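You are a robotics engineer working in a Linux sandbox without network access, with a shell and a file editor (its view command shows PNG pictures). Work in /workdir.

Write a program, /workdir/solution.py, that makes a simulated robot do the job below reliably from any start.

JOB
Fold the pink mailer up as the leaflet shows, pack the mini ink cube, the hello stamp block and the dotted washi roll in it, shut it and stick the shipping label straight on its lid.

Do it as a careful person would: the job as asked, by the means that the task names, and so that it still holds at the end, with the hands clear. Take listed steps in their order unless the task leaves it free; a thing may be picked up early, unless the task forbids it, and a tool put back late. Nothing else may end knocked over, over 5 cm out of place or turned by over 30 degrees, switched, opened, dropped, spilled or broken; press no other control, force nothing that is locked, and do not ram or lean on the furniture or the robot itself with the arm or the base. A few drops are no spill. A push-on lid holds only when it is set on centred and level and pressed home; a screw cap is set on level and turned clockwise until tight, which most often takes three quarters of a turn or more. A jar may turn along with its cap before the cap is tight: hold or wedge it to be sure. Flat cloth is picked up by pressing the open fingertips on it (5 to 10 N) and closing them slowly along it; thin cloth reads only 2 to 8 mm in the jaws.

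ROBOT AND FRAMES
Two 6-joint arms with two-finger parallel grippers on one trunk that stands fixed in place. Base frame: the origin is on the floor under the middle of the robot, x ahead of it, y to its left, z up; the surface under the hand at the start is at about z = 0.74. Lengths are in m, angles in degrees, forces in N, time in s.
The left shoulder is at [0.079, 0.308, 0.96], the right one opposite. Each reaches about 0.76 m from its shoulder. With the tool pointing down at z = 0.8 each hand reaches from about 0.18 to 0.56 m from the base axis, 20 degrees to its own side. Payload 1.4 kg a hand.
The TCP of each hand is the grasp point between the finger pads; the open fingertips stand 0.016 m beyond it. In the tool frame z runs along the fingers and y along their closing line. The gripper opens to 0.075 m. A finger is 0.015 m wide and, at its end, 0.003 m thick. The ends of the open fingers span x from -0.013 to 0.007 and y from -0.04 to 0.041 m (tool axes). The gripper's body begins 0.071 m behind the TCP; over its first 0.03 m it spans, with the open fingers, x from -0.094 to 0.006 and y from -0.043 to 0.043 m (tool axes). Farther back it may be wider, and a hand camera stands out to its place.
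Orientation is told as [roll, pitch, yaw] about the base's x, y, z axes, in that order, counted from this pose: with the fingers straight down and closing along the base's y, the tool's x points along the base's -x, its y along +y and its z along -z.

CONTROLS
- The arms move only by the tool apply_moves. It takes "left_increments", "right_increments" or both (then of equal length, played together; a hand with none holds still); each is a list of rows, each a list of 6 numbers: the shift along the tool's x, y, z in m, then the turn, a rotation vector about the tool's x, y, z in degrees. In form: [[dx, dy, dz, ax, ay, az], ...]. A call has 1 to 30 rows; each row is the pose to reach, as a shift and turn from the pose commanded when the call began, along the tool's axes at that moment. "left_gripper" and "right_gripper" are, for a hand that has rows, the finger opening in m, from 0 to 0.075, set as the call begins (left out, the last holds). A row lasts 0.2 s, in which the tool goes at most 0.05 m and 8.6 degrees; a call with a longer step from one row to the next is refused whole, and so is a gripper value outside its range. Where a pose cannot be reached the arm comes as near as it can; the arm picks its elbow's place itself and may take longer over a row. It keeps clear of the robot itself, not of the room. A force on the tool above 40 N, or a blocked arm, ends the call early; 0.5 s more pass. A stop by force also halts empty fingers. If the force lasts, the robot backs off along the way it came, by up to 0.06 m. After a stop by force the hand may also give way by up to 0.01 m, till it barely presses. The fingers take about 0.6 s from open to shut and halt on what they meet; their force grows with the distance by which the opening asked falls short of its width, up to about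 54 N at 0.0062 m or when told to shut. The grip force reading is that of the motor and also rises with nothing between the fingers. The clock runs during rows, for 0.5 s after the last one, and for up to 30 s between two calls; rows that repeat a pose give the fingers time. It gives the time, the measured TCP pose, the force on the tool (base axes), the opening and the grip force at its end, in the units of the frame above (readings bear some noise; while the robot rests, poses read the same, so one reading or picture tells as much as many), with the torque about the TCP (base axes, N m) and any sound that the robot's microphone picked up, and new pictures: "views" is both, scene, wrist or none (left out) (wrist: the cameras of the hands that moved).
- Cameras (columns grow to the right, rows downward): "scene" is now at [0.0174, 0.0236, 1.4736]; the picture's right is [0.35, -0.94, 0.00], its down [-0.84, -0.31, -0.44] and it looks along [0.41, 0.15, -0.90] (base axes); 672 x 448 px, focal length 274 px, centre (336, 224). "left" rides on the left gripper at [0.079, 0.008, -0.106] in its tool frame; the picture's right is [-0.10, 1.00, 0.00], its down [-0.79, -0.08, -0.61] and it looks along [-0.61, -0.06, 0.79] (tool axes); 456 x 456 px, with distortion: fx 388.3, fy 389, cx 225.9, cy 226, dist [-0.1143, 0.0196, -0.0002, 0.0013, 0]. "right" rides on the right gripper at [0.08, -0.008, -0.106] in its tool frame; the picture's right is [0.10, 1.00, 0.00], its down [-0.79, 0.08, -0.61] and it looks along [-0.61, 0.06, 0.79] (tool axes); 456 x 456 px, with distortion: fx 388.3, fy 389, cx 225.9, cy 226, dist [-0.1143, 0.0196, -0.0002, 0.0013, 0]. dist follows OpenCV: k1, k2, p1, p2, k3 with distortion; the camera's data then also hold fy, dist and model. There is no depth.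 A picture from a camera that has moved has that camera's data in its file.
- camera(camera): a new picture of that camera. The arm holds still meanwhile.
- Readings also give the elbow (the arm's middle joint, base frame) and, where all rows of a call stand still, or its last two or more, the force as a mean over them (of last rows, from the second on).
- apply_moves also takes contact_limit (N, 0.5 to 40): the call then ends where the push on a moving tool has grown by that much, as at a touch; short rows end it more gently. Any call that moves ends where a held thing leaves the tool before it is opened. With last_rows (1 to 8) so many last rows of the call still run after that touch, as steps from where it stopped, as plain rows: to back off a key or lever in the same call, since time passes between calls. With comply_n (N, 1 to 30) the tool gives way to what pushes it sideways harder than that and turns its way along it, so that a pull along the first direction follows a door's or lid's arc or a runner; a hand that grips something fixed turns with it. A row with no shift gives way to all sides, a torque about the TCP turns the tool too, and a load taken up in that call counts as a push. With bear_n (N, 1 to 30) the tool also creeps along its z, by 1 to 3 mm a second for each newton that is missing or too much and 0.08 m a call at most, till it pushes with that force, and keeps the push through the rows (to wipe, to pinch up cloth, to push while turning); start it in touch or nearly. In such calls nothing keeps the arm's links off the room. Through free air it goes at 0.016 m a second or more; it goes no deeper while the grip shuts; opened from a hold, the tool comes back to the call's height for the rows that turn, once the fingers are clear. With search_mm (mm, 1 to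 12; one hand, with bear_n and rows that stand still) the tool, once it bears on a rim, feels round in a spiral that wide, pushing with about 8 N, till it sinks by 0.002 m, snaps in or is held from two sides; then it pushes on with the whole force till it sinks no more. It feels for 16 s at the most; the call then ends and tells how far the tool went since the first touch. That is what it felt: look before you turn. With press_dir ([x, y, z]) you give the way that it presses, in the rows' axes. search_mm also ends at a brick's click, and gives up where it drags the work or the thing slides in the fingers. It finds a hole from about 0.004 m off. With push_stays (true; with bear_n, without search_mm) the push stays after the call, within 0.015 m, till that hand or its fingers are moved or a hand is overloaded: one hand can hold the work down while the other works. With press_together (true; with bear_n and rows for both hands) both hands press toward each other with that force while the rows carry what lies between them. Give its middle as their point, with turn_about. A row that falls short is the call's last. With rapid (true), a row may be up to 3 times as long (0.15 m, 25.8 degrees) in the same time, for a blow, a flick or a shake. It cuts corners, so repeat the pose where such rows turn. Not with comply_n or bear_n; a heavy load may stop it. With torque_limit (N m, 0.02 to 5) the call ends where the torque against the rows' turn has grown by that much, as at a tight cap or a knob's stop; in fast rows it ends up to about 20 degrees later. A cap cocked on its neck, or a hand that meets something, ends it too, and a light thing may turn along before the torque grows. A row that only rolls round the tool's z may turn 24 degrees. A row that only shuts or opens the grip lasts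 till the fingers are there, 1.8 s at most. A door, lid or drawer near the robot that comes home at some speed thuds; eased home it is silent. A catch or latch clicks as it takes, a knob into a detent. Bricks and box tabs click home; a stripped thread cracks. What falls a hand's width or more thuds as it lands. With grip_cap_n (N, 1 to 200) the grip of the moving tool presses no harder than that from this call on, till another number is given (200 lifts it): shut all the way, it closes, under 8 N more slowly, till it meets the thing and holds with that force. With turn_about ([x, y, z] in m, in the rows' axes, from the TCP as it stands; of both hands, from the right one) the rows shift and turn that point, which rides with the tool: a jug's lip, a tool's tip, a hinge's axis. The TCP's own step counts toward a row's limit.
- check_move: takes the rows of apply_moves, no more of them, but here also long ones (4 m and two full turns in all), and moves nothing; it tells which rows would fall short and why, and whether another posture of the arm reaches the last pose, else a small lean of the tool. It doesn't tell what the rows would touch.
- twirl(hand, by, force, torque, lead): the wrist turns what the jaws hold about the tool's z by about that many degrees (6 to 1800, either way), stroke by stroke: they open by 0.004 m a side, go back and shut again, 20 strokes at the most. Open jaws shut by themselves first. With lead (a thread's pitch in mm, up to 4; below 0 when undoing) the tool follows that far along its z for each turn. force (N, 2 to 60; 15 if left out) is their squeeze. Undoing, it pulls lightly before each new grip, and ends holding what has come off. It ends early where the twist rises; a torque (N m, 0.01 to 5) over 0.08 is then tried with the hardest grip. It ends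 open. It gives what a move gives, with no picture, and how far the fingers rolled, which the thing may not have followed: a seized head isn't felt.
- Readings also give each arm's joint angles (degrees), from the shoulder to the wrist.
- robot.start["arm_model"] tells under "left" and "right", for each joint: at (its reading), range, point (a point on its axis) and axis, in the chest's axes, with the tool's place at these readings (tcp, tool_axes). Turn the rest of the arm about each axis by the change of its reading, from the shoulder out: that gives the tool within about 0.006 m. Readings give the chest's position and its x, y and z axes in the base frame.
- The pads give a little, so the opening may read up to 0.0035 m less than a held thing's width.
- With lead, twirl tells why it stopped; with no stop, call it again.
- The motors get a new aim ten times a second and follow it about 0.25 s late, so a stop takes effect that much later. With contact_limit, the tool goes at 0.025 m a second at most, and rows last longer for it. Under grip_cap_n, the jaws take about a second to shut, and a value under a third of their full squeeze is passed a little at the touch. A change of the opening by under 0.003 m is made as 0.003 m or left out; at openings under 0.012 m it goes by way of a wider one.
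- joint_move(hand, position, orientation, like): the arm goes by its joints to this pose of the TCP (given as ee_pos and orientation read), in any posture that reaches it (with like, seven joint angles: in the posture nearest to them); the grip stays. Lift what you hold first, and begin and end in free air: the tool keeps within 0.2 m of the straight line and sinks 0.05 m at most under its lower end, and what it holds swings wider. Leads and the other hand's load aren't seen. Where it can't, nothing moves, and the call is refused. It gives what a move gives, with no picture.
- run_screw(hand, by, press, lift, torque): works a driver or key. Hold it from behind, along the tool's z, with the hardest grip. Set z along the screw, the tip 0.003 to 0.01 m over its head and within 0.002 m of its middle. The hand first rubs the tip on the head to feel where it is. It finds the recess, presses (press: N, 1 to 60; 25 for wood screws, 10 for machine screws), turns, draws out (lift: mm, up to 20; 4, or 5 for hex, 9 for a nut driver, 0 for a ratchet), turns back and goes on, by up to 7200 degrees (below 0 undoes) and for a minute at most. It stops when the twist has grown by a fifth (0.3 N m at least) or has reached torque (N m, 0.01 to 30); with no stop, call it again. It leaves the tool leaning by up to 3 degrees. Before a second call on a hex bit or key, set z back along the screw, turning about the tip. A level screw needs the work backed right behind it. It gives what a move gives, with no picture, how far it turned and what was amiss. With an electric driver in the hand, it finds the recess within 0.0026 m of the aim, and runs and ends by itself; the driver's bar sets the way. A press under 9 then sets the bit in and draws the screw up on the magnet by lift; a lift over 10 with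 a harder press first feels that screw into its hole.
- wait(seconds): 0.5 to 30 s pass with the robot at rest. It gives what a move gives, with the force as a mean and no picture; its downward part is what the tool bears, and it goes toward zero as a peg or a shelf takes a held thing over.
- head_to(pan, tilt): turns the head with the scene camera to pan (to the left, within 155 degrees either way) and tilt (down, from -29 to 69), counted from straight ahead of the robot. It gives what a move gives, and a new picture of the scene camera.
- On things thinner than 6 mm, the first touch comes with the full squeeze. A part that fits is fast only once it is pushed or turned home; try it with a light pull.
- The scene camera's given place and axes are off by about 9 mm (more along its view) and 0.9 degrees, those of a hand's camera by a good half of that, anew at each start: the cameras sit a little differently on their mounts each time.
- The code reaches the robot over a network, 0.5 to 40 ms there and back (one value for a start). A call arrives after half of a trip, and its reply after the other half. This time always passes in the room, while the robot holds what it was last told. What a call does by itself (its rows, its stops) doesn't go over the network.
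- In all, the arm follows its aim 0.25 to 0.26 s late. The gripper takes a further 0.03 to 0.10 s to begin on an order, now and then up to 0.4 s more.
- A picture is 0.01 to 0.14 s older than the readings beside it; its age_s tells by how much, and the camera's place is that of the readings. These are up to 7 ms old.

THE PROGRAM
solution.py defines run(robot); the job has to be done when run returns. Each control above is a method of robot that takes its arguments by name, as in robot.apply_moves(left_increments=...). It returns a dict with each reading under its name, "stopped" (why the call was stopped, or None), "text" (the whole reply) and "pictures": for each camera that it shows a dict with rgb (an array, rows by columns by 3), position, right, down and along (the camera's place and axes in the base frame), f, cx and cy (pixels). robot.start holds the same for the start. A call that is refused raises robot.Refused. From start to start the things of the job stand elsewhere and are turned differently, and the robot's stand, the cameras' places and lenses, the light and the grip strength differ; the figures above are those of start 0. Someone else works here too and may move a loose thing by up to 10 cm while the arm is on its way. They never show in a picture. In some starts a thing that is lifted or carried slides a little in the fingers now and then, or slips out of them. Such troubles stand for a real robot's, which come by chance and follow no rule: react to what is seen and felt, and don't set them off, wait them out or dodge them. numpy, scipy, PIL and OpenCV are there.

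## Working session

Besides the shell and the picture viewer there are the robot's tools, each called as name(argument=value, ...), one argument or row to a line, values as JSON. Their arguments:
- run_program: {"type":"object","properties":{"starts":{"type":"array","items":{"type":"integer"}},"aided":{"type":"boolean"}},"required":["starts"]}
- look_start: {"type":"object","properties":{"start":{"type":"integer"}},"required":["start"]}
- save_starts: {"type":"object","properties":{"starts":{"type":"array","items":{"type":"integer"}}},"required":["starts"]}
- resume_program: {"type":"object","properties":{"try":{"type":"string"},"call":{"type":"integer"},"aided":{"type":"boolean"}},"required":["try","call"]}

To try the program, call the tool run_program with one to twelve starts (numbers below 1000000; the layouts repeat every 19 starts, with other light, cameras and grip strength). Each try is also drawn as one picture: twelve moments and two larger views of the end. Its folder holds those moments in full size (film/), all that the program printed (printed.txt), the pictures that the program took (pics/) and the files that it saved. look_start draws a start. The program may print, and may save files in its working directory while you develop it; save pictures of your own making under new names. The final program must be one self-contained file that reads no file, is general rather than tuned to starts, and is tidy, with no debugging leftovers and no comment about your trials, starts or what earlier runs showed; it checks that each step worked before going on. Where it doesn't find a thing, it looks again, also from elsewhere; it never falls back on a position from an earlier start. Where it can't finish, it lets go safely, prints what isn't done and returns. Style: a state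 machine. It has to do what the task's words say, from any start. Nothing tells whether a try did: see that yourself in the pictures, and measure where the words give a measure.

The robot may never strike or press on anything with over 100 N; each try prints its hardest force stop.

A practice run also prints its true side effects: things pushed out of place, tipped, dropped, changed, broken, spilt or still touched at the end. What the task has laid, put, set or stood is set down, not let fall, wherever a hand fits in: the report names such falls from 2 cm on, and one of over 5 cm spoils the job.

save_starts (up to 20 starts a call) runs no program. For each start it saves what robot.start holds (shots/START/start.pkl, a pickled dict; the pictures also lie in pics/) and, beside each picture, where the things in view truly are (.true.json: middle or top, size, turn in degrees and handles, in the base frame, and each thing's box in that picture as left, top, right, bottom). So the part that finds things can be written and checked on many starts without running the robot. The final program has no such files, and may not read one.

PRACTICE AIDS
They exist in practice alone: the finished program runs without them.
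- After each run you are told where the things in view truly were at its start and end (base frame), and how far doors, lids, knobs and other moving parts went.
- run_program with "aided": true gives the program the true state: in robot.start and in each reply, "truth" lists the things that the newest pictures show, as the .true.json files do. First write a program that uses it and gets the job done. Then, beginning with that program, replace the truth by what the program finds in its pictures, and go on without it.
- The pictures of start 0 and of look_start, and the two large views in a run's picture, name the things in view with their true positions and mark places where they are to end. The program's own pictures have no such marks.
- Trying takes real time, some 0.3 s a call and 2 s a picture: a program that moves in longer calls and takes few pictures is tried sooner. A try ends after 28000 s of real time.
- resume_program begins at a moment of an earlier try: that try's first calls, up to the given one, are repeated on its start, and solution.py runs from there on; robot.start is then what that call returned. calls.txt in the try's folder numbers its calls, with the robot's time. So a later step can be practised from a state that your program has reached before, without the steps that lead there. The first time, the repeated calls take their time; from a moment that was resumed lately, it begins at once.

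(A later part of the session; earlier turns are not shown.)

```bash
cd /workdir && cat dev/plan.py && python dev/build.py lib && cd dev && cat > /tmp/s1.py <<'E'
from opt import *
for e,w in((-55,98),(-25,98),(5,98),(45,92),(90,91),(130,91),(160,91)):
    a={'back':w,'left back ear':e,'right back ear':-44}
    p=place(folded(np.eye(4),a)['left back ear'],(51.5+20,80+36,-5))
    print(e,p.round()); search('left',[(p,cloud(a))],0,n=3)
E
time PYTHONPATH=. python /tmp/s1.py
```

```text
import sys; sys.path.insert(0,'/workdir/dev')
from lib import *
from scipy.optimize import nnls
def dist(A,B):
    c=A.mean(0); M=np.vstack([np.c_[(A-c).T,-(B-c).T],np.r_[np.ones(len(A)),np.zeros(len(B))]*3e3,np.r_[np.zeros(len(A)),np.ones(len(B))]*3e3])
    return nnls(M,np.array([0,0,0,3e3,3e3]),maxiter=500)[1]
def mindist(As,Bs,cap=60):
    best=(cap,-1,-1)
    ca=[(a.min(0),a.max(0)) for a in As]; cb=[(b.min(0),b.max(0)) for b in Bs]
    for i,a in enumerate(As):
        for k,b in enumerate(Bs):
            if norm(np.maximum(0,np.maximum(ca[i][0]-cb[k][1],cb[k][0]-ca[i][1])))<best[0]:
                d=dist(a,b)
                if d<best[0]-1e-3 or (d<.01): best=(d+.011*(d<.01),i,k)
    return best
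def slabs(box,angles):
    return {n:place(P,np.array([(x,y,z) for x,y in PANELS[n].outline for z in(0,CARD)])) for n,P in folded(box,angles).items()}
def A(**k):
    full={abbr(n):n for n in CREASES}; out={}
    for n,v in k.items():
        for m in ([n] if n in full else ['l'+n,'r'+n]): out[full[m]]=v
    return out
def boxat(x,y,yaw): return frame((x,y,0),turn(yaw*EZ))
def lumps_of(box,poses,gaps={}):
    L={};R={}
    for h,p in poses.items():
        q,room=solve_arm(h,box@p); L[h]=arm_lumps(h,Chain(h,q),gaps.get(h,0)); R[h]=(q,room)
    return L,R
def check(tag,box,poses,angles={},gaps={},near=4):
    L,R=lumps_of(box,poses,gaps); S=slabs(box,angles); s=tag
    for h in L:
        s+=f' | {h[0]} room {R[h][1]:.0f}'+(f' q{R[h][0].round()}' if R[h][1]<5 else '')
        z=min(l[:,2].min() for l in L[h][2:]); d=mindist(L[h][:-2],[block(*BASE_PLATE)])[0]
        s+=(f' low {z:.0f}' if z<8 else '')+(f' plate {d:.0f}' if d<20 else '')
        for n,p in S.items():
            d,i,_=mindist(L[h],[p],near)
            if i>=0: s+=f' {abbr(n)}:{d:.0f}#{i}'
    if len(L)==2:
        d,i,k=mindist(*L.values()); s+=f' | hh {d:.0f}'+(f'#{i},{k}' if i>=0 else '')
    print(s)
def draw(box,poses,angles={},gaps={},views=((90,-90),(0,180),(0,90)),size=300,span=500,tag=''):
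    L,R=lumps_of(box,poses,gaps); items=[(p,(190,170,240)) for p in slabs(box,angles).values()]+[(block(*BASE_PLATE),(90,90,90))]
    for h in L: items+=[(l,(200,120,40) if h=='left' else (40,150,40)) for l in L[h][:-2]]
    ims=[]; Bi=inverse(box)
    for el,az in views:
        if el==90: az=180
        eye=vec(cos(el)*cos(az),cos(el)*sin(az),sin(el)); right=vec(-sin(az),cos(az),0); up=cross(eye,right)
        im=np.full((size,size,3),255,np.uint8)
        for p,c in sorted(items,key=lambda t:place(Bi,t[0]).mean(0)@eye):
            q=place(Bi,p)-(20,0,120*(el<90)); px=(np.c_[q@right,-q@up]*size/span+size/2).astype(np.int32); H=cv2.convexHull(px)
            o=im.copy(); cv2.fillConvexPoly(o,H,c); im=cv2.addWeighted(o,.35,im,.65,0); cv2.polylines(im,[H],True,tuple(int(v*.6) for v in c),1)
        cv2.putText(im,tag,(2,12),0,.45,(0,0,0),1); ims.append(im)
    return np.vstack(ims)
def show(ims): cv2.imwrite('/workdir/tmp/m.png',np.hstack(ims))Traceback (most recent call last):
  File "/tmp/s1.py", line 1, in <module>
    from opt import *
  File "/workdir/dev/opt.py", line 1, in <module>
    from plan import *
  File "/workdir/dev/plan.py", line 2, in <module>
    from lib import *
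  File "/workdir/dev/lib.py", line 3, in <module>
    import cv2
ModuleNotFoundError: No module named 'cv2'

real	0m0.036s
user	0m0.032s
sys	0m0.004s
```

```bash
cd /workdir/dev && echo $PYTHONPATH; cat > /workdir/dev/py <<'E'
#!/bin/bash
PYTHONPATH=/workdir/dev:$PYTHONPATH exec python "$@"
E
chmod +x py; time ./py /tmp/s1.py
```

```text
-55 [82. 95. 26.]
   5 cam 240 lean 60 tow 140: card 5 mat 9 room 18
   3 cam 210 lean 60 tow 120: card 3 mat 23
   3 cam 120 lean 10 tow 320: card 3 room 9
-25 [ 69. 110.  24.]
   8 cam 255 lean 20 tow 0: card 8 room 9
   5 cam 75 lean 30 tow 40: card 5 room 13
   4 cam 105 lean 50 tow 60: card 4 mat 32 room 12
5 [ 52. 116.  22.]
   24 cam 180 lean 40 tow 60: card 24 mat 22 room 22
   19 cam 105 lean 50 tow 60: card 21 mat 30 room 17
   17 cam 135 lean 40 tow 60: card 17 room 23
45 [ 30. 110.  21.]
   22 cam 165 lean 60 tow 100: card 24 mat 18 room 32
   19 cam 195 lean 50 tow 100: card 19 mat 27
   16 cam 135 lean 60 tow 80: card 16 mat 14 room 28
90 [15. 86. 21.]
   22 cam 210 lean 60 tow 120: card 25 mat 18 room 23
   21 cam 90 lean 50 tow 120: card 21 mat 26 room 21
   20 cam 45 lean 60 tow 100: card 22 mat 21 room 18
130 [19. 62. 21.]
   23 cam 105 lean 50 tow 140: card 23 mat 29 room 23 plate 32
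   18 cam 75 lean 40 tow 160: card 18
   18 cam 240 lean 50 tow 180: card 24 mat 34 room 21 plate 26
160 [33. 48. 21.]
   20 cam 105 lean 50 tow 180: card 22 mat 33 plate 28
   16 cam 75 lean 40 tow 160: card 16
   13 cam 240 lean 50 tow 180: card 13 mat 35 room 21 plate 32
real	0m15.426s
user	0m14.822s
sys	0m0.736s
```

```bash
cd /workdir/dev && cat > /tmp/s1.py <<'E'
from opt import *
exec(open('/workdir/dev/strokes.py').read())
O1=otherpts('right',stance((-5,-150,3),-90,35,-90),75); O2=otherpts('right',MIRROR@St((-20,60,3),75,(40,80),at=(6,0,0))@MIRROR,56)
for cam in(105,150,200,230):
  print('cam',cam)
  for e,w in((-60,98),(-25,98),(5,98),(45,92),(90,91),(130,91),(160,91)):
    a={'back':w,'left back ear':e,'right back ear':-44}
    p=place(folded(np.eye(4),a)['left back ear'],(51.5+22,80+38,-5))
    P=St(p,cam,(50,np.interp(e,(0,90,160),(65,120,180))))
    print('  ',e,fmt(scores('left',P,0,cloud(a),O1)),'| floor holder %.0f'%scores('left',P,0,cloud(a),O2)['hh'])
E
./py /tmp/s1.py
```

```text
cam 105
   -60 card -2 mat 33 room 18 | floor holder 99
   -25 card 3 mat 31 room 20 | floor holder 99
   5 card 18 mat 27 room 30 | floor holder 99
   45 card -5 mat 18 | floor holder 99
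   90 card 11 mat 22 room 22 | floor holder 65
   130 card 32 room 27 plate 31 | floor holder 24
   160 card 21 mat 35 plate 29 | floor holder -11
cam 150
   -60 card -2 room 12 | floor holder 99
   -25 card -0 room 15 | floor holder 99
   5 card 27 room 26 | floor holder 99
   45 card 7 | floor holder 99
   90 card -6 mat 22 room 27 | floor holder 80
   130 card 9 mat 20 room 26 | floor holder 31
   160 card 5 mat 28 | floor holder -8
cam 200
   -60 card -3 mat -1 room 13 | floor holder 94
   -25 card 1 mat -3 room 16 | floor holder 99
   5 card 30 mat -4 room 26 | floor holder 99
   45 card 19 mat 15 | floor holder 99
   90 card 12 mat 34 room 27 | floor holder 86
   130 card 6 mat 32 room 22 plate 28 | floor holder 67
   160 card 4 mat 20 | floor holder 37
cam 230
   -60 card -2 mat -6 room 17 | floor holder 99
   -25 card 1 mat -8 room 20 | floor holder 99
   5 mat -11 room 29 | floor holder 99
   45 card 22 mat -7 | floor holder 99
   90 card 21 mat 12 room 25 | floor holder 83
   130 card 16 mat 34 room 18 plate 19 | floor holder 56
   160 card 11 room 31 | floor holder 32
```

```bash
cd /workdir && python - <<'E'
import re
s=open('dev/strokes.py').read()
a=s.index('def back_ear'); b=s.index('def flat_ear')
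s=s[:a]+'''def keys(v,*rows): r=np.array(rows,float); return [np.interp(v,r[:,0],c) for c in r.T[1:]]
def back_ear(h,e0,w0):
    def E(e):
        w,cam,lean,tow,r,off=keys(e,(0,w0,180,40,60,40,3),(45,92,190,52,92,38,3),(90,91,208,55,118,36,3),(160,91,235,50,175,36,7))
        return St(on('left back ear',(51.5+20,80+r,-off),back=w,left_back_ear=e),cam,(lean,tow))
    h.swing(shifted(E(e0-22),vec(20,35,30))); h.go(shifted(E(e0-22),vec(15,10,0)),E(e0-22)); h.b.view('scene'); h.b.view(h.h)
    h.go(*[E(e) for e in np.linspace(e0-10,90,14)]); h.st('ear90')
    h.go(*[E(e) for e in range(100,161,10)],push=(1,-.5,0)); h.st('ear160'); h.wait(8); h.b.view(h.h)
    h.go(*[E(e) for e in range(150,59,-10)]); h.st('off'); h.by(-10,50,40)
'''+s[b:]
open('dev/strokes.py','w').write(s)
E
cat > dev/e3.py <<'E'
def main(robot):
    j=restore(robot); b=j.body; L=W(j,'left'); R=W(j,'right'); b.view('scene')
    L.by(10,130,0); L.by(0,0,30)
    back_ear(L,-44,98); sync(j,'scene','left'); R.by(0,0,15); R.by(-50,0,40); hold_floor(R); sync(j,'scene','right'); checkpoint(j,'back ear'); b.view('scene')
    flat_ear(L); sync(j,'scene','left'); checkpoint(j,'flat ear'); b.view('scene')
    handle(L,R); sync(j,'scene','left','right'); checkpoint(j,'front')
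    L.by(0,60,0); side_up(L); sync(j,'left','right','scene'); checkpoint(j,'up')
    side_down(L); sync(j,'left','right','scene'); checkpoint(j,'side')
E
python dev/build.py dev/e3.py runs/043_start1/c0082.pkl
```

```text
(no output)
```

resume_program(
  try="043_start1",
  call=82,
  aided=true,
)

```text
start 1: the program ran to its end; ended at 164 s after 21 calls; force stops 1, the hardest at 130 N; side effects: km box is still touched; km box right dust is still touched; picture: runs/045_start1/film.png
truly, at the start (base frame, m): pink mailer middle [0.352, 0.001, 0.75], turned -89.0 degrees; mini ink cube middle [0.571, 0.204, 0.758], turned 100.0 degrees; pink mailer inside top [0.356, 0.001, 0.752], turned -89.0 degrees; hello stamp block middle [0.514, 0.273, 0.758], turned 81.0 degrees; dotted washi roll middle [0.395, 0.386, 0.757], turned 137.0 degrees; shipping label middle [0.446, -0.313, 0.824], turned -89.0 degrees; pink mailer right front ear middle [0.277, -0.102, 0.75], turned to -0.0 degrees (shut 90.0, open 0.0); pink mailer front wall middle [0.274, 0.0, 0.75], turned to 0.0 degrees (shut 90.0, open 0.0); pink mailer right outer wall middle [0.353, -0.109, 0.75], turned to 0.0 degrees (shut 90.0, open 0.0); pink mailer right wall top middle [0.354, -0.139, 0.75], turned to -0.0 degrees (shut 90.0, open 0.0); pink mailer right inner wall middle [0.354, -0.168, 0.75], turned to -0.0 degrees (shut 90.0, open 0.0); pink mailer right back ear middle [0.43, -0.1, 0.75], turned to 0.0 degrees (shut 90.0, open 0.0); pink mailer left front ear middle [0.274, 0.102, 0.75], turned to -0.0 degrees (shut 90.0, open 0.0); pink mailer back wall middle [0.43, 0.002, 0.75], turned to -0.0 degrees (shut 90.0, open 0.0); green project mat middle [0.427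, 0.002, 0.744], turned -89.0 degrees; pink mailer left inner wall middle [0.35, 0.17, 0.75], turned to -0.0 degrees (shut 90.0, open 0.0)
truly, at the end (base frame, m): pink mailer middle [0.334, 0.01, 0.751], turned -92.0 degrees; mini ink cube middle [0.571, 0.204, 0.758], turned 100.0 degrees; pink mailer inside top [0.338, 0.01, 0.752], turned -92.0 degrees; hello stamp block middle [0.514, 0.273, 0.758], turned 81.0 degrees; dotted washi roll middle [0.395, 0.386, 0.757], turned 137.0 degrees; shipping label middle [0.446, -0.313, 0.824], turned -89.0 degrees; pink mailer right back ear middle [0.396, -0.094, 0.772], turned to -20.9 degrees (shut 90.0, open 0.0); pink mailer right outer wall middle [0.329, -0.1, 0.751], turned to 0.9 degrees (shut 90.0, open 0.0); pink mailer left inner wall middle [0.341, 0.178, 0.752], turned to 1.1 degrees (shut 90.0, open 0.0); pink mailer left wall top middle [0.34, 0.15, 0.751], turned to 0.9 degrees (shut 90.0, open 0.0); pink mailer right wall top middle [0.328, -0.13, 0.752], turned to -0.3 degrees (shut 90.0, open 0.0); pink mailer back wall middle [0.393, 0.007, 0.776], turned to 72.3 degrees (shut 90.0, open 0.0); pink mailer left back ear middle [0.379, 0.101, 0.78], turned to 55.4 degrees (shut 90.0, open 0.0); pink mailer left outer wall middle [0.339, 0.12, 0.75], turned to 0.1 degrees (shut 90.0, open 0.0); green project mat middle [0.427, 0.002, 0.744], turned -89.0 degrees; pink mailer right lid wing middle [0.415, -0.085, 0.849], turned to -1.6 degrees (shut 90.0, open 0.0)
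truly, parts that move: pink mailer right front ear turns from 90 (shut) to 0 (open) degrees: -0 at the start, -0 to 1.1 on the way, 1.1 at the end; pink mailer front wall turns from 90 (shut) to 0 (open) degrees: 0 at the start, 0 to 0 on the way, 0 at the end; pink mailer right outer wall turns from 90 (shut) to 0 (open) degrees: 0 at the start, -0.1 to 1.2 on the way, 0.9 at the end; pink mailer right wall top turns from 90 (shut) to 0 (open) degrees: -0 at the start, -0.3 to -0 on the way, -0.3 at the end; pink mailer right inner wall turns from 90 (shut) to 0 (open) degrees: -0 at the start, -0 to 0.3 on the way, 0.3 at the end; pink mailer right back ear turns from 90 (shut) to 0 (open) degrees: 0 at the start, -43.6 to 0 on the way, -20.9 at the end; pink mailer left front ear turns from 90 (shut) to 0 (open) degrees: -0 at the start, -0 to -0 on the way, -0 at the end; pink mailer back wall turns from 90 (shut) to 0 (open) degrees: -0 at the start, -0 to 98.4 on the way, 72.3 at the end
```

```bash
cd /workdir && cat $(dev/last)/log.txt; ls $(dev/last)/pics | grep png | tr '\n' ' '
```

```text
[90] ear90 l[40.2 96.4 22.9] e[25.  12.   2.1] g0.0 T349,2,3 z2 t1 lo:-5 lt:2 li:1 lbe:46 lw:4 ro:1 rfe:1 rbe:-44
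[91] ear160 l[39.1 87.6 21.1] e[ 8.1 38.6  0.1] g0.0 T349,2,3 front:2 back:93 lt:1 li:1 lbe:96 lw:4 rfe:1
[94] off l[ 20.6 102.6  19.2] e[-0.1  0.2 -1.3] g0.0 T349,1,3 front:2 back:92 lt:1 li:1 lbe:95 lw:4 rfe:1 rbe:-44
[98] look sl box [349.2   2.    2.6] T349,2,3 agr 0.78/436 front=2(2) back=94(93) lid=1 flap=-1 lt=1(1) li=1(1) lbe=95(95) lw=3(4) rfe=1(1) rbe=-44(-44) rw=1
  call 103 apply_moves {'stopped': 'stopped in row 2 (right hand): the force on the tool passed its limit at 130 N (the readings are from after the stop); the commanded pose is now the measured one', 'stops so far': '1, the hardest at 130 N', 'stopped in row 2 (right hand)': 'the force on the tool passed its limit at 130 N (the readings are from after the stop); the commanded pose is now the measured one'}
^^^^^^^^^^^^^^^^^^^^^^^^^^^
  File "solution.py", line 771, in follow
    self.play(joint_paths, pushes, grips, **options)
    ~~~~~~~~~^^^^^^^^^^^^^^^^^^^^^^^^^^^^^^^^^^^^^^^
  File "solution.py", line 758, in play
    self.send(commands, grips, **options)
    ~~~~~~~~~^^^^^^^^^^^^^^^^^^^^^^^^^^^^
  File "solution.py", line 740, in send
    raise Trouble(f"a move was cut short ({problem})")
<run_path>.Trouble: a move was cut short (stopped in row 2 (right hand): the force on the tool passed its limit at 130 N (the readings are from after the stop); the commanded pose is now the measured one)

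105_scene.png 106_scene.png 112_scene.png 113_left.png 119_left.png 122_scene.png 123_scene.png 124_left.png 
```

```bash
cd /workdir && d=$(dev/last); tail -8 $d/calls.txt | cut -c1-250; ls $d/film; python dev/mont.py 3 0.9 $d/pics/119_left.png $d/o0098s.jpg $d/o0098l.jpg
```

```text
96 155.9 s camera
97 155.9 s camera
98 156.0 s camera
99 157.2 s apply_moves
100 158.9 s apply_moves
101 160.8 s apply_moves
102 162.4 s apply_moves
103 163.8 s apply_moves
00_125s.png
01_125s.png
02_125s.png
03_125s.png
04_133s.png
05_135s.png
06_142s.png
07_150s.png
08_156s.png
09_156s.png
10_156s.png
11_164s.png
(410, 1230, 3)
```

View /workdir/runs/045_start1/film.png

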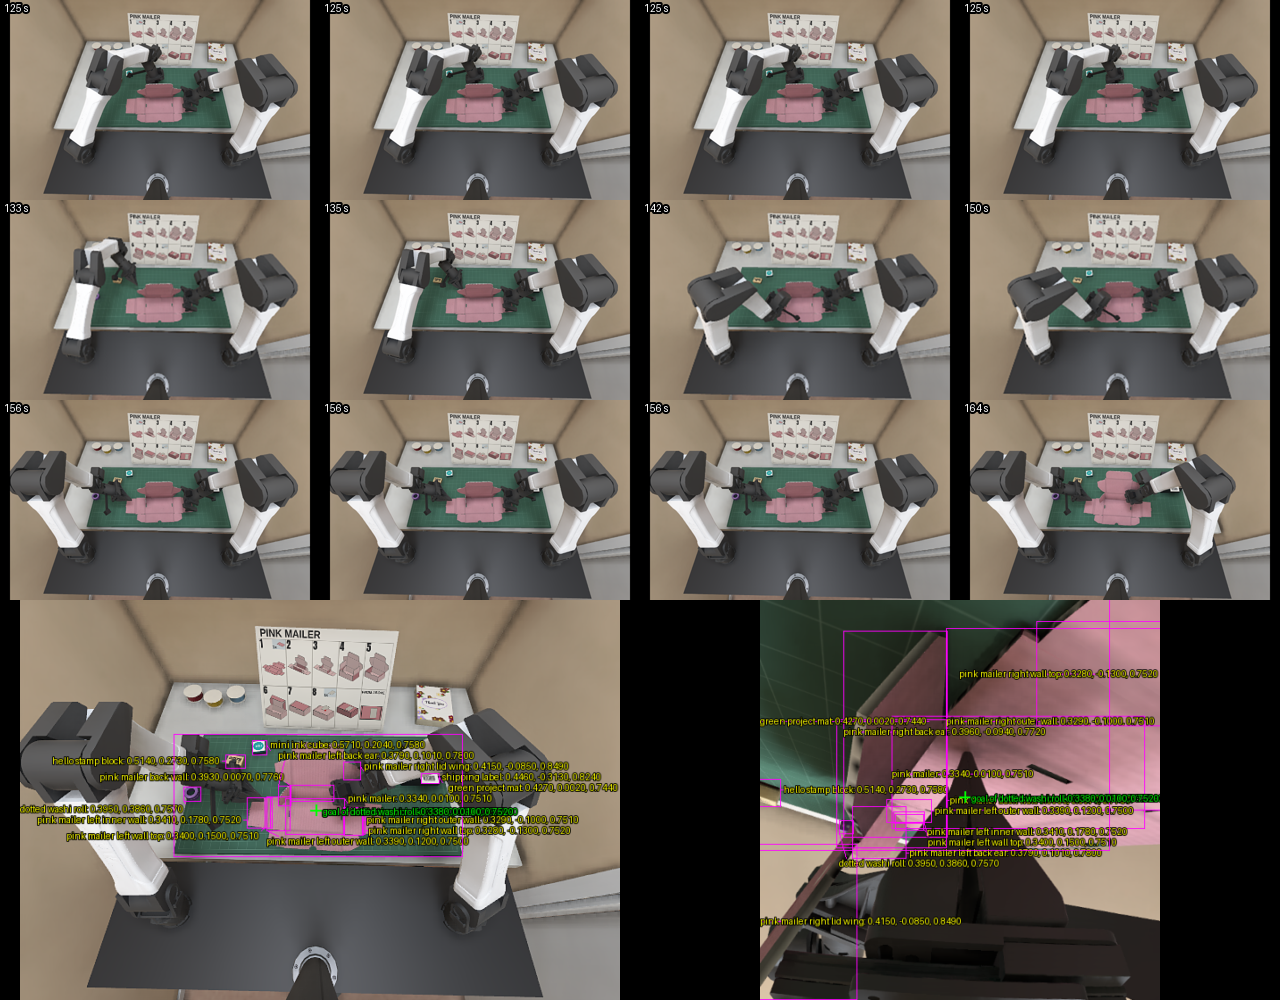

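View /workdir/tmp/m.png

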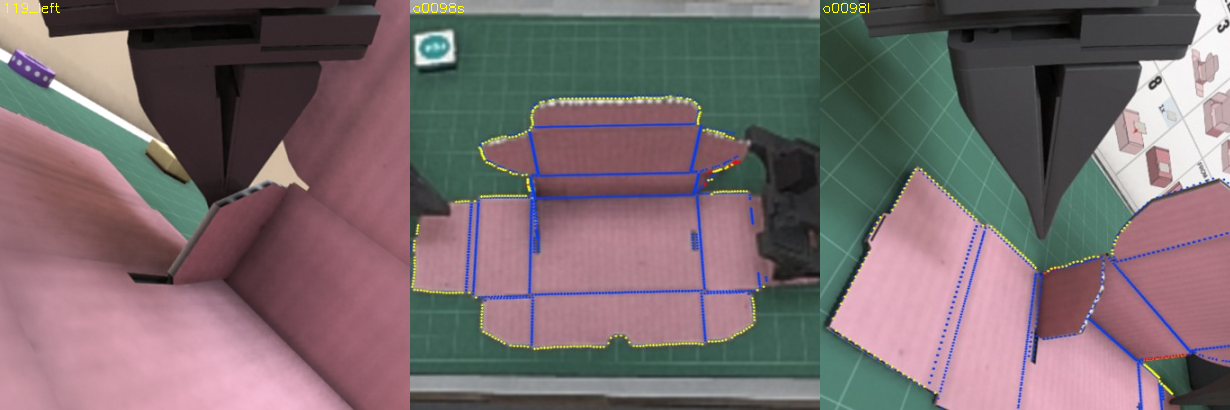

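```bash
cd /workdir && cut -c1-200 runs/043_start1/log.txt | tail -24
```

```text
N5.5:
[49] top l[163.7  34.  127.4] e[-0.9 -4.1 -1.3] g60.5 T352,1,0 back:40 lid:12
[50] held  T352,1,0 back:40 lid:12
[51] rest  T353,1,0 back:14
[55] 100 l[ 63.1  85.5 121.6] e[31.5  7.6 -2.3] g0.0 T350,2,2 back:81 lid:3 flap:-14 lw:16
[56] rest  T350,2,2 back:37 lid:1 flap:-1 lw:4
[60] look lrs box [350.    2.    1.9] T350,2,2 agr 0.59/246 front=-1(0) back=37(37) lid=1(1) flap=-1(-1) lw=4(4)
== checkpoint 63 back45 t=100.9
[65] 138 l[-28.5  74.4  92.1] e[ 6.1 -1.5  4. ] g0.0 T349,2,3 front:2 back:129 lid:8 flap:-1 lw:5 rw:1
[66] slid l[19.3 36.6 43.8] e[-1.8  2.3  8.8] g0.0 T349,2,3 back:130 lid:1 lbe:-1 lw:4 rbe:-1 rw:1
[67] f6 [5.7, -0.7, 6.7] l[13.2 37.  38.5] e[-5.8  2.7  5.7] g0.0 T349,2,3 back:138 lid:1 lbe:-3 lw:4 rbe:-3 rw:1
[68] f10 [5.9, -1.4, 10.9] l[10.7 37.7 36.4] e[-5.8  3.3  6.5] g0.0 T349,2,3 back:141 lid:1 lbe:-7 lw:4 rbe:-7 rw:1
[69] f14 [2.4, 0.4, 14.0] l[ 9.1 38.2 34.3] e[-5.4  3.8  7.7] g0.0 T349,2,3 back:143 lid:1 lbe:-12 lw:4 rbe:-12 rw:1
[70] f18 [3.1, 3.0, 22.1] l[ 5.5 39.5 30.2] e[-7.   5.2  6.9] g0.0 T349,2,3 back:146 lid:1 lbe:-18 lw:4 rbe:-18 rw:1
[71] f22 [2.6, 1.7, 26.2] l[ 3.9 40.8 26.5] e[-7.6  6.4  5.3] g0.0 T349,2,3 back:148 lid:1 lbe:-24 lw:4 rbe:-24 rw:1
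[72] 8s l[-1.5 40.5 16. ] e[-13.1   6.2  -5.2] g0.0 T349,2,3 back:163 lid:1 lbe:-79 lw:4 rbe:-79 rw:1
[76] look lrs box [348.6   1.9   2.4] T349,2,3 agr 0.57/262 front=-1 back=162(163) lid=1(1) flap=-1 lbe=-78(-79) lw=4(4) ro=-1(0) rbe=-79(-79) rw=1(1)
[77] 140 l[16.3 35.9 31.2] e[-5.4  1.6 -2.7] g0.0 T349,2,3 back:147 lid:1 lbe:-44 lw:4 rbe:-44 rw:1
[78] off l[103.7  34.   31.3] e[-0.6  0.3 -0.4] g0.0 T349,2,3 front:2 back:98 lid:1 lbe:-44 lw:4 rbe:-44 rw:1
[82] look lrs box [349.2   1.8   2.4] T349,2,3 agr 0.70/444 front=1(2) back=98(98) lid=0(1) flap=-2 lo=-1 lbe=-44(-44) lw=4(4) ro=-1(-0) rbe=-44(-44) rw=1(1)
== checkpoint 82 back t=124.9
```

```bash
cd /workdir && cat >> dev/strokes.py <<'E'
def padpose(p,az,g,lean,tilt,cam=90):
    s=about(vec(*p),tilt*vec(-sin(az),cos(az),0))@stance(p,az+cam,lean,az+cam)
    k=-np.sign(s[:3,1]@vec(cos(az),sin(az),0))
    return s@frame((-6*(lean>0),k*g/2,0))
def back_pry(h):
    P=lambda a,out=0,dz=0:padpose((51.5+163*cos(a),67.4+out,163*sin(a)+dz),90,60,max(25,a),6)
    F=lambda a,n,t:(-t*sin(a),-n,t*cos(a))
    for N in(5.5,6.5,5):
        h.go(P(0,8,18),gap=60); h.go(P(0,7,1),speed=40); h.go(P(0,3,0),speed=20,push=F(0,.5,-1)); h.go(P(0,0,0),push=F(0,N,-.7))
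        A=list(range(4,49,4)); h.go(*[P(a) for a in A],push=[F(a,N,1) for a in A]); h.st('top'); h.wait(1.5)
        A=list(range(44,19,-4)); h.go(*[P(a) for a in A],P(20,10),push=[F(a,N*(a-20)/28,0) for a in A]); h.st('rest')
        if ang('back')>8: break
    h.go(P(20,20,40),gap=0)
def BQ(a,r,y,lean,tilt,az=10,off=3,drop=0): return padpose((51.5+r*cos(a)+off*sin(a),y,1.35+r*sin(a)-off*cos(a)-drop),az,0,lean,tilt)
BE=lambda a:BQ(a,140,93,50,10,10,3,20)
def back_raise(h):
    h.go(shifted(BE(10),vec(8,0,70)),shifted(BE(10),vec(8,0,0))); h.go(BE(10),push=(-3,-.5,0)); A=range(15,101,5)
    h.go(*[BE(a) for a in A],speed=65,push=[(-np.interp(a,(30,60),(3,1)),0,0) for a in A]); h.st('100')
    h.go(*[BE(a) for a in range(90,39,-10)]); h.st('rest')
def hold_flap(h):
    H=lambda z:St((-5,150,z),90,(35,90))
    h.go(shifted(h.here(),25*EZ),H(25),gap=75); h.go(H(5),speed=40); h.go(H(3),push=(0,0,-14))
def back_over(h,a,f,first):
    if first:
        h.go(*[BE(a) for a in range(50,101,10)],*[BQ(a,120,80,45,5) for a in(110,120,130,138)]); h.go(BQ(138,90,60,35,0,0),BQ(138,44,40,20,10,0))
    else: h.go(*[BQ(a,44,40,20,10,0,3+(140-a)*.5) for a in range(80,141,10)])
    h.go(BQ(a,44,40,20,10,0),speed=20,push=(-f*sin(a)*.4,0,f*cos(a))); h.st(f'f{f}'); h.wait(8); h.st('8s')
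    h.go(BQ(138,44,40,20,10,0),*[BQ(a,44,40,20,10,0,3+(140-a)*.5) for a in range(130,69,-10)]); h.st('off')
E
cat > dev/e3.py <<'E'
def main(robot):
    j=restore(robot); b=j.body; L=W(j,'left'); R=W(j,'right'); b.view('scene')
    R.go(R.here(),push=(0,0,-22)); back_pry(L); back_raise(L); sync(j,'left','right','scene'); hold_flap(R); checkpoint(j,'back45'); b.view('scene')
    for k,(a,f) in enumerate(((146,8),(149,10),(152,12))):
        back_over(L,a,f,k==0)
        if ang('back')>85: break
    sync(j,'left','right','scene'); checkpoint(j,'back')
    L.by(10,130,0); L.by(0,0,30)
    back_ear(L,j.tracker.angles['left back ear'],88); sync(j,'scene','left'); checkpoint(j,'back ear'); R.by(0,0,15); R.by(-50,0,40); b.view('scene'); hold_floor(R); R.st('held'); sync(j,'scene','right'); b.view('scene')
    flat_ear(L); sync(j,'scene','left'); checkpoint(j,'flat ear'); b.view('scene')
    handle(L,R); sync(j,'scene','left','right'); checkpoint(j,'front')
    L.by(0,60,0); side_up(L); sync(j,'left','right','scene'); checkpoint(j,'up')
    side_down(L); sync(j,'left','right','scene'); checkpoint(j,'side')
E
python dev/build.py dev/e3.py runs/037_start1/c0041.pkl
```

```text
(no output)
```

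resume_program(
  try="037_start1",
  call=41,
  aided=true,
)

```text
start 1: the program ran to its end; ended at 157 s after 41 calls; force stops 0; side effects: km box right inner is still touched; picture: runs/046_start1/film.png
truly, at the start (base frame, m): pink mailer middle [0.352, 0.001, 0.75], turned -89.0 degrees; mini ink cube middle [0.571, 0.204, 0.758], turned 100.0 degrees; pink mailer inside top [0.356, 0.001, 0.752], turned -89.0 degrees; hello stamp block middle [0.514, 0.273, 0.758], turned 81.0 degrees; dotted washi roll middle [0.395, 0.386, 0.757], turned 137.0 degrees; shipping label middle [0.446, -0.313, 0.824], turned -89.0 degrees; pink mailer right front ear middle [0.277, -0.102, 0.75], turned to -0.0 degrees (shut 90.0, open 0.0); pink mailer front wall middle [0.274, 0.0, 0.75], turned to 0.0 degrees (shut 90.0, open 0.0); pink mailer right outer wall middle [0.353, -0.109, 0.75], turned to 0.0 degrees (shut 90.0, open 0.0); pink mailer right wall top middle [0.354, -0.139, 0.75], turned to -0.0 degrees (shut 90.0, open 0.0); pink mailer right inner wall middle [0.354, -0.168, 0.75], turned to -0.0 degrees (shut 90.0, open 0.0); pink mailer right back ear middle [0.43, -0.1, 0.75], turned to 0.0 degrees (shut 90.0, open 0.0); pink mailer left front ear middle [0.274, 0.102, 0.75], turned to -0.0 degrees (shut 90.0, open 0.0); pink mailer back wall middle [0.43, 0.002, 0.75], turned to -0.0 degrees (shut 90.0, open 0.0); green project mat middle [0.427, 0.002, 0.744], turned -89.0 degrees; pink mailer left inner wall middle [0.35, 0.17, 0.75], turned to -0.0 degrees (shut 90.0, open 0.0)
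truly, at the end (base frame, m): pink mailer middle [0.352, -0.001, 0.751], turned -91.0 degrees; pink mailer inside top [0.356, -0.001, 0.752], turned -91.0 degrees; hello stamp block middle [0.514, 0.273, 0.758], turned 81.0 degrees; dotted washi roll middle [0.395, 0.386, 0.757], turned 137.0 degrees; shipping label middle [0.446, -0.313, 0.824], turned -89.0 degrees; pink mailer right inner wall middle [0.35, -0.169, 0.75], turned to 0.4 degrees (shut 90.0, open 0.0); pink mailer right wall top middle [0.351, -0.14, 0.75], turned to -0.1 degrees (shut 90.0, open 0.0); pink mailer right outer wall middle [0.351, -0.111, 0.751], turned to -0.2 degrees (shut 90.0, open 0.0); pink mailer left lid wing middle [0.495, 0.088, 0.802], turned to 24.0 degrees (shut 90.0, open 0.0); pink mailer right front ear middle [0.274, -0.102, 0.751], turned to 1.4 degrees (shut 90.0, open 0.0); pink mailer right back ear middle [0.425, -0.104, 0.762], turned to 0.3 degrees (shut 90.0, open 0.0); pink mailer left back ear middle [0.427, 0.101, 0.761], turned to -0.0 degrees (shut 90.0, open 0.0); pink mailer left inner wall middle [0.354, 0.168, 0.751], turned to -0.0 degrees (shut 90.0, open 0.0); pink mailer left wall top middle [0.353, 0.139, 0.751], turned to -0.0 degrees (shut 90.0, open 0.0); pink mailer left outer wall middle [0.353, 0.109, 0.751], turned to 0.1 degrees (shut 90.0, open 0.0); pink mailer right lid wing middle [0.496, -0.093, 0.795], turned to -0.1 degrees (shut 90.0, open 0.0)
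truly, parts that move: pink mailer right front ear turns from 90 (shut) to 0 (open) degrees: -0 at the start, -0 to 1.4 on the way, 1.4 at the end; pink mailer front wall turns from 90 (shut) to 0 (open) degrees: 0 at the start, 0 to 0 on the way, 0 at the end; pink mailer right outer wall turns from 90 (shut) to 0 (open) degrees: 0 at the start, -0.3 to 0 on the way, -0.2 at the end; pink mailer right wall top turns from 90 (shut) to 0 (open) degrees: -0 at the start, -0.2 to -0 on the way, -0.1 at the end; pink mailer right inner wall turns from 90 (shut) to 0 (open) degrees: -0 at the start, -0 to 0.5 on the way, 0.4 at the end; pink mailer right back ear turns from 90 (shut) to 0 (open) degrees: 0 at the start, 0 to 0.3 on the way, 0.3 at the end; pink mailer left front ear turns from 90 (shut) to 0 (open) degrees: -0 at the start, -0 to 0.1 on the way, 0.1 at the end; pink mailer back wall turns from 90 (shut) to 0 (open) degrees: -0 at the start, -0 to 77.2 on the way, 27.3 at the end
```

```bash
cd /workdir && cut -c1-220 $(dev/last)/log.txt; ls $(dev/last)/pics | grep png | tr '\n' ' '
```

```text
[48] top l[163.8  34.  127.1] e[-0.8 -4.1 -1.6] g60.5 T352,1,0 back:39 lid:12
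[50] rest l[210.3  48.1  61. ] e[ 0.2  0.2 -0.4] g59.8 T353,1,0 back:13
[54] 100 l[ 48.8  95.5 123.5] e[17.2  6.2 -0.7] g0.0 T352,1,0 back:77 lid:5 lw:54
[55] rest l[163.2  96.5  71.8] e[ 1.1  7.2 -1.8] g0.0 T352,1,0 back:27 lw:41
[59] look lrs box [352.1   1.   -0. ] T352,1,0 agr 0.46/259 back=26(27) lw=41(41)
== checkpoint 62 back45 t=100.5
[66] f8 l[ 1.2 44.3 19.8] e[-15.9  10.  -10.6] g0.0 T352,-1,-1 z1 t0 back:32 rfe:1
[67] 8s l[ 1.2 44.3 19.9] e[-15.9  10.  -10.5] g0.0 T352,-1,-1 z1 t0 back:32 rfe:1
[68] off l[101.1  34.5  32.9] e[-1.6  0.1  1.2] g0.0 T352,-1,-1 z1 t0 back:29 lw:28 rfe:1
[70] f10 l[-0.9 47.2 14.9] e[-16.6  12.8 -13.7] g0.0 T352,-1,-1 z1 t0 back:29 rfe:1
[71] 8s l[-0.9 47.3 15. ] e[-16.6  12.9 -13.6] g0.0 T352,-1,-1 z1 t0 back:29 rfe:1
[72] off l[102.7  34.6  32.5] e[0.1 0.3 0.8] g0.0 T352,-1,-1 z1 t0 back:28 lw:28 rfe:1
[74] f12 l[-6.5 50.3  7.6] e[-20.9  15.9 -19.1] g0.0 T352,-1,-1 z1 t0 back:27 rfe:1
[75] 8s l[-6.5 50.4  7.5] e[-20.9  16.  -19.2] g0.0 T352,-1,-1 z1 t0 back:27 rfe:1
[76] off l[101.9  34.7  31.7] e[-0.7  0.3 -0. ] g0.0 T352,-1,-1 z1 t0 back:27 lw:28 rfe:1
[80] look lrs box [351.8  -1.   -1. ] T352,-1,-1 z1 t0 agr 0.78/447 back=27(27) flap=-1(-1) lw=28(28) ri=1(0) rfe=1(1)
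== checkpoint 80 back t=152.4
~~~~~^^^^^^^^^^^^^^^^^^^^^^^^^^^^^^^^^^^^^^^^
  File "solution.py", line 979, in back_ear
    h.swing(shifted(E(e0-22),vec(20,35,30))); h.go(shifted(E(e0-22),vec(15,10,0)),E(e0-22)); h.b.view('scene'); h.b.view(h.h)
    ~~~~~~~^^^^^^^^^^^^^^^^^^^^^^^^^^^^^^^^^
  File "solution.py", line 967, in swing
    def swing(s,p,gap=0): s.b.swing({s.h:s.w(p)},{s.h:gap})
                          ~~~~~~~~~^^^^^^^^^^^^^^^^^^^^^^^^
  File "solution.py", line 814, in swing
    raise Trouble(f"the {hand} hand cannot reach {pose[:3, 3].round()}")
<run_path>.Trouble: the left hand cannot reach [446. 148.  51.]

055_scene.png 056_scene.png 074_scene.png 075_left.png 076_right.png 077_scene.png 082_scene.png 102_scene.png 103_left.png 104_right.png 105_scene.png 
```

```bash
cd /workdir/dev && cat > /tmp/s1.py <<'E'
from opt import *
exec(open('/workdir/dev/strokes.py').read())
C=np.vstack([cloud({'back':a,'lid':l}) for a,l in((90,0),(105,4),(120,8),(130,8),(140,3),(150,2))])
for tip in((-40,-72,3),(-35,-60,3),(-44,-40,3)):
    print(tip); search('right',[(vec(*tip),C)],0,n=3,leans=range(40,76,5),tows=range(70,181,10))
print('hook')
for a in(10,30,60,90,120):
    P=folded(np.eye(4),{'back':a})['flap']; d=np.interp(a,(30,90),(12,5))
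    print(a); search('left',[(place(P,(51.5+170,56,-d)),cloud({'back':a}))],0,n=3,leans=range(30,76,10),tows=range(40,161,20),free=22)
E
time ./py /tmp/s1.py
```

```text
(-40, -72, 3)
   -2 cam -30 lean 65 tow -90: card -2 mat -6 room 5 plate 14
   -3 cam -195 lean 60 tow -110: card -3 mat -1 room 20 plate 10
(-35, -60, 3)
(-44, -40, 3)
hook
10
   25 cam 60 lean 30 tow 100: card 27 room 23
   18 cam 255 lean 30 tow 100: card 24 mat 24 room 16
   18 cam 90 lean 40 tow 100: card 18 room 32
30
   57 cam 105 lean 30 tow 160: 
   51 cam 135 lean 30 tow 160: 
   50 cam 195 lean 30 tow 160: 
60
   73 cam 105 lean 40 tow 160: 
   72 cam 195 lean 40 tow 140: 
   71 cam 135 lean 40 tow 160: 
90
   54 cam 150 lean 50 tow 120: 
   53 cam 90 lean 40 tow 100: 
   53 cam 180 lean 50 tow 120: 
120
   55 cam 120 lean 30 tow 120: 
   54 cam 75 lean 30 tow 100: 
   54 cam 210 lean 30 tow 100: 
real	0m12.910s
user	0m20.718s
sys	0m1.787s
```

```bash
cd /workdir/dev && cat > /tmp/s1.py <<'E'
from opt import *
exec(open('/workdir/dev/strokes.py').read())
GRID.update({n:grid(n,5) for n in('flap',)})
for a in(10,30,60,90,120):
    P=folded(np.eye(4),{'back':a})['flap']; d=np.interp(a,(30,90),(20,10))
    print(a); search('left',[(place(P,(51.5+168,57,-d)),cloud({'back':a}))],0,n=4,leans=range(30,76,10),tows=range(40,141,20),free=-5)
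E
time ./py /tmp/s1.py
```

```text
10
   6 cam 180 lean 60 tow 100: card 6 mat 6 room 23
   1 cam 210 lean 50 tow 100: card 1 mat -1 room 15
   -2 cam 150 lean 60 tow 100: card -2 mat -2 room 31
   -2 cam 255 lean 40 tow 100: card -2 mat -4 room 26
30
   8 cam 165 lean 70 tow 100: card 8 room 25
   6 cam 225 lean 70 tow 100: card 6 mat 5 room 24
   6 cam 195 lean 70 tow 100: card 6 room 24
   4 cam 255 lean 60 tow 100: card 4 mat 12 room 20
60
   10 cam 120 lean 70 tow 80: card 10 room 9
   6 cam 210 lean 60 tow 80: card 6 room 5
   6 cam 240 lean 70 tow 80: card 6 room 18
   5 cam 150 lean 70 tow 100: card 5 room 26
90
   8 cam 90 lean 50 tow 80: card 8 room 32
   7 cam 255 lean 40 tow 60: card 7 room 7
   4 cam 225 lean 40 tow 60: card 4 room 3
   4 cam 120 lean 50 tow 80: card 4 room 29
120
   9 cam 75 lean 30 tow 60: card 9 room 24
   9 cam 255 lean 30 tow 60: card 9 room 22
   8 cam 225 lean 60 tow 60: card 8 room 16
   7 cam 45 lean 40 tow 60: card 7 room 10
real	0m3.050s
user	0m3.020s
sys	0m0.229s
```

```bash
cd /workdir && python - <<'E'
s=open('dev/strokes.py').read()
a=s.index('def BQ(')
s=s[:a]+'''def BH(a,r=168,y=52,off=0):
    lean,depth=keys(a,(20,56,9),(90,54,1),(125,40,0))
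    return St(on('lid',(51.5+r,y,-depth-off),back=a),180,(lean,86),at=(6,0,0))
def back_raise(h):
    h.go(shifted(BH(9),vec(0,35,40)),shifted(BH(9),vec(0,35,0))); h.go(BH(9)); h.b.view('left')
    h.go(*[BH(a) for a in range(15,96,8)],speed=90); h.st('95')
    h.go(*[BH(a) for a in range(85,34,-10)],speed=120); h.st('rest')
def hold_flap(h):
    H=lambda z:St((-5,150,z),90,(35,90))
    h.go(shifted(h.here(),25*EZ),H(25),gap=75); h.go(H(5),speed=40); h.go(H(3),push=(0,0,-14))
def back_over(h,a,f,first):
    Q=lambda a:BH(a,44,40,max(0,140-a)*.5)
    if first: h.go(*[BH(a) for a in range(45,136,10)],speed=90); h.st('135'); h.go(Q(135)); h.st('slid')
    else: h.go(*[Q(a) for a in range(90,141,10)])
    h.go(Q(a),speed=20,push=(-f*sin(a)*.4,0,f*cos(a))); h.st(f'f{f}'); h.wait(8); h.st('8s')
    h.go(*[Q(a) for a in range(140,79,-10)]); h.st('off')
'''
s=s.replace("(0,w0,180,40,60,40,3)","(0,w0,160,40,68,40,3)").replace("vec(20,35,30))); h.go(shifted(E(e0-22),vec(15,10,0)),E(e0-22))","vec(0,35,30))); h.go(shifted(E(e0-22),vec(0,20,0)),E(e0-22))")
open('dev/strokes.py','w').write(s)
E
sed -i 's/L.by(10,130,0); L.by(0,0,30)/L.by(0,110,0); L.by(0,0,20)/' dev/e3.py
python dev/build.py dev/e3.py runs/037_start1/c0041.pkl
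```

```text
(no output)
```

resume_program(
  try="037_start1",
  call=41,
  aided=true,
)

```text
start 1: the program ran to its end; ended at 83 s after 10 calls; force stops 0; side effects: km box is still touched; picture: runs/047_start1/film.png
truly, at the start (base frame, m): pink mailer middle [0.352, 0.001, 0.75], turned -89.0 degrees; mini ink cube middle [0.571, 0.204, 0.758], turned 100.0 degrees; pink mailer inside top [0.356, 0.001, 0.752], turned -89.0 degrees; hello stamp block middle [0.514, 0.273, 0.758], turned 81.0 degrees; dotted washi roll middle [0.395, 0.386, 0.757], turned 137.0 degrees; shipping label middle [0.446, -0.313, 0.824], turned -89.0 degrees; pink mailer right front ear middle [0.277, -0.102, 0.75], turned to -0.0 degrees (shut 90.0, open 0.0); pink mailer front wall middle [0.274, 0.0, 0.75], turned to 0.0 degrees (shut 90.0, open 0.0); pink mailer right outer wall middle [0.353, -0.109, 0.75], turned to 0.0 degrees (shut 90.0, open 0.0); pink mailer right wall top middle [0.354, -0.139, 0.75], turned to -0.0 degrees (shut 90.0, open 0.0); pink mailer right inner wall middle [0.354, -0.168, 0.75], turned to -0.0 degrees (shut 90.0, open 0.0); pink mailer right back ear middle [0.43, -0.1, 0.75], turned to 0.0 degrees (shut 90.0, open 0.0); pink mailer left front ear middle [0.274, 0.102, 0.75], turned to -0.0 degrees (shut 90.0, open 0.0); pink mailer back wall middle [0.43, 0.002, 0.75], turned to -0.0 degrees (shut 90.0, open 0.0); green project mat middle [0.427, 0.002, 0.744], turned -89.0 degrees; pink mailer left inner wall middle [0.35, 0.17, 0.75], turned to -0.0 degrees (shut 90.0, open 0.0)
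truly, at the end (base frame, m): pink mailer middle [0.353, 0.001, 0.75], turned -90.0 degrees; mini ink cube middle [0.571, 0.204, 0.758], turned 100.0 degrees; pink mailer inside top [0.357, 0.001, 0.752], turned -90.0 degrees; hello stamp block middle [0.514, 0.273, 0.758], turned 81.0 degrees; dotted washi roll middle [0.395, 0.386, 0.757], turned 137.0 degrees; shipping label middle [0.446, -0.313, 0.824], turned -89.0 degrees; pink mailer right outer wall middle [0.353, -0.109, 0.751], turned to 0.0 degrees (shut 90.0, open 0.0); pink mailer right wall top middle [0.353, -0.139, 0.751], turned to -0.0 degrees (shut 90.0, open 0.0); pink mailer right front ear middle [0.276, -0.101, 0.751], turned to 0.0 degrees (shut 90.0, open 0.0); pink mailer right back ear middle [0.429, -0.101, 0.757], turned to 0.0 degrees (shut 90.0, open 0.0); pink mailer tuck flap middle [0.575, 0.001, 0.793], turned to 0.0 degrees (shut 90.0, open 0.0); pink mailer front wall middle [0.275, 0.001, 0.751], turned to 0.0 degrees (shut 90.0, open 0.0); pink mailer back wall middle [0.43, 0.001, 0.757], turned to 14.0 degrees (shut 90.0, open 0.0); green project mat middle [0.427, 0.002, 0.744], turned -89.0 degrees; pink mailer left lid wing middle [0.505, 0.092, 0.775], turned to 0.0 degrees (shut 90.0, open 0.0); pink mailer lid middle [0.504, 0.001, 0.775], turned to -0.2 degrees (shut 90.0, open 0.0)
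truly, parts that move: pink mailer right front ear turns from 90 (shut) to 0 (open) degrees: -0 at the start, -0 to -0 on the way, 0 at the end; pink mailer front wall turns from 90 (shut) to 0 (open) degrees: 0 at the start, 0 to 0 on the way, 0 at the end; pink mailer right outer wall turns from 90 (shut) to 0 (open) degrees: 0 at the start, 0 to 0 on the way, 0 at the end; pink mailer right wall top turns from 90 (shut) to 0 (open) degrees: -0 at the start, -0 to -0 on the way, -0 at the end; pink mailer right inner wall turns from 90 (shut) to 0 (open) degrees: -0 at the start, -0 to -0 on the way, -0 at the end; pink mailer right back ear turns from 90 (shut) to 0 (open) degrees: 0 at the start, 0 to 0 on the way, 0 at the end; pink mailer left front ear turns from 90 (shut) to 0 (open) degrees: -0 at the start, -0 to -0 on the way, -0 at the end; pink mailer back wall turns from 90 (shut) to 0 (open) degrees: -0 at the start, -0 to 40.1 on the way, 14 at the end
```

```bash
cd /workdir && cut -c1-220 $(dev/last)/log.txt; ls $(dev/last)/pics | grep png | tr '\n' ' '
```

```text
[48] top l[164.3  33.4 127.7] e[-0.3 -4.7 -1. ] g60.5 T353,1,0 back:40 lid:11
[50] rest l[208.1  49.4  56.9] e[-2.   1.5 -4.6] g59.8 T353,1,0 back:14
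],1))@s.j.tracker.box[:3,:3].T,**k)
                                   ~~~~~~~~^^^^^^^^^^^^^^^^^^^^^^^^^^^^^^^^^^^^^^^^^^^^^^^^^^^^^^^^^^^^^^^^^^^^^^^^^^^^^^^^^^^^^^^^^^^^^^^^^^^
  File "solution.py", line 774, in move
    self.follow({hand: poses}, speed, {hand: push}, None if gap is None else {hand: gap}, **options)
    ~~~~~~~~~~~^^^^^^^^^^^^^^^^^^^^^^^^^^^^^^^^^^^^^^^^^^^^^^^^^^^^^^^^^^^^^^^^^^^^^^^^^^^^^^^^^^^^^
  File "solution.py", line 769, in follow
    raise Trouble(f"the {hand} hand cannot reach {pose[:3, 3].round()}")
<run_path>.Trouble: the left hand cannot reach [572.  80.  70.]

055_scene.png 056_scene.png 
```

```bash
cd /workdir && cat > dev/dry.py <<'E'
"""dry.py [X Y YAW] : runs solution.py's main on ideal arms and reports tight reach / clearance"""
import sys,inspect; from opt import *
import opt
g={'__name__':'dry'}; exec(compile(open('/workdir/solution.py').read(),'solution.py','exec'),g)
def reply_for(qs,gaps):
    r={'stopped':None,'time':0}
    for h,q in qs.items():
        P=Chain(h,q).pose; r[h+'_ee_pos']=(place(P,-16*EZ)+749*EZ)/1000; r[h+'_orientation']=Rotation.from_matrix(P[:3,:3]@DOWN).as_euler('xyz',degrees=True)
        r[h+'_joint angles']=np.insert(q,2,0); r[h+'_finger_gap']=gaps[h]/1000; r[h+'_grasp_force']=0; r[h+'_wrist_force']=[0,0,0]
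    return r
class Fake:
    Refused=KeyError
    def __init__(s): s.q={h:solve_arm(h,PARKED[h])[0] for h in HANDS}; s.g={h:0 for h in HANDS}; s.start=reply_for(s.q,s.g)
    def __getattr__(s,n): return lambda **k:reply_for(s.q,s.g)
F=Fake(); Bd=g['Body']; jf=Bd.joints_for; rooms=[]
def joints_for(s,h,p):
    q,r=jf(s,h,p); rooms.append((r,h,place(inverse(s.tracker.box),p[:3,3]).round(),q.round())); return q,(max(r,1.1) if inspect.stack(0)[1].function in('follow','swing') else r)
Bd.joints_for=joints_for; Bd.view=lambda s,n:None; Bd.settle=lambda *a,**k:None; Bd.get_in_step=lambda *a:None
PP=platepts(np.eye(4))
def play(s,paths,pushes=None,grips=None,**o):
    F.g.update(grips or {}); W={}
    for h in HANDS: F.q[h]=s.arms[h].goal
    n=max(len(p) for p in paths.values())
    for k in sorted(set(list(range(0,n,2))+[n-1])):
        for h,p in paths.items(): F.q[h]=s.arms[h].goal=p[min(k,len(p)-1)]
        for h in paths:
            ch=s.chain(h,F.q[h]); gap=int(F.g[h]); D=drums(h,ch); ot=OTHER[h]; oc=s.chain(ot,F.q[ot]); op=place(oc.pose,hskin(ot,int(F.g[ot]))); sk=hskin(h,gap)
            S={'mat':place(ch.pose,sk[sk[:,2]<-40])[:,2].min(),'plate':min(hdist(h,ch.pose,gap,PP)[0].min(),ddist(D,PP)),'hh':min(hdist(h,ch.pose,gap,op)[0].min(),ddist(D,op),ddist(drums(ot,oc),place(ch.pose,sk)))}
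            for a,v in S.items(): W[a]=min(W.get(a,999),v)
    r=min(rooms,key=lambda t:t[0]) if rooms else (99,); rooms.clear()
    bad=[f'{a} {v:.0f}' for a,v in W.items() if v<{'mat':8}.get(a,12)]+([f'room {r[0]:.0f} {r[1][0]}{r[2]} q{r[3]}'] if r[0]<8 else [])
    if bad: print('/'.join(f'{f.function}:{f.lineno}' for f in inspect.stack(0)[::-1] if f.filename=='solution.py' and f.function not in('go','move','follow','swing','by','path')),*bad)
    s.reply=reply_for(F.q,F.g)
Bd.play=play
def grip(s,h,gap,**k): F.g[h]=gap; s.reply=reply_for(F.q,F.g)
Bd.grip=grip
for n in('st','log','sync','checkpoint'): g[n]=lambda *a,**k:None
g['ang']=lambda n:90; g['Job'].look=lambda *a,**k:None
rs=g['restore']
def restore(r):
    j=rs(r)
    for h in HANDS: F.q[h]=j.body.arms[h].goal
    j.body.reply=reply_for(F.q,F.g)
    if len(sys.argv)>3: j.tracker.put_box(*map(float,sys.argv[1:4]),1,1)
    return j
g['restore']=restore; g['main'](F)
E
sed -i 's/lean,depth=keys(a,(20,56,9),(90,54,1),(125,40,0))/lean,depth,tow=keys(a,(20,56,9,102),(55,55,5,97),(85,54,1,88),(125,40,0,86))/; s/180,(lean,86),at=(6,0,0))/180,(lean,tow),at=(6,0,0))/' dev/strokes.py
python dev/build.py dev/e3.py runs/037_start1/c0041.pkl; time dev/py dev/dry.py
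```

```text
main:1070/handle:996 plate 11
real	0m1.735s
user	0m1.821s
sys	0m0.068s
```

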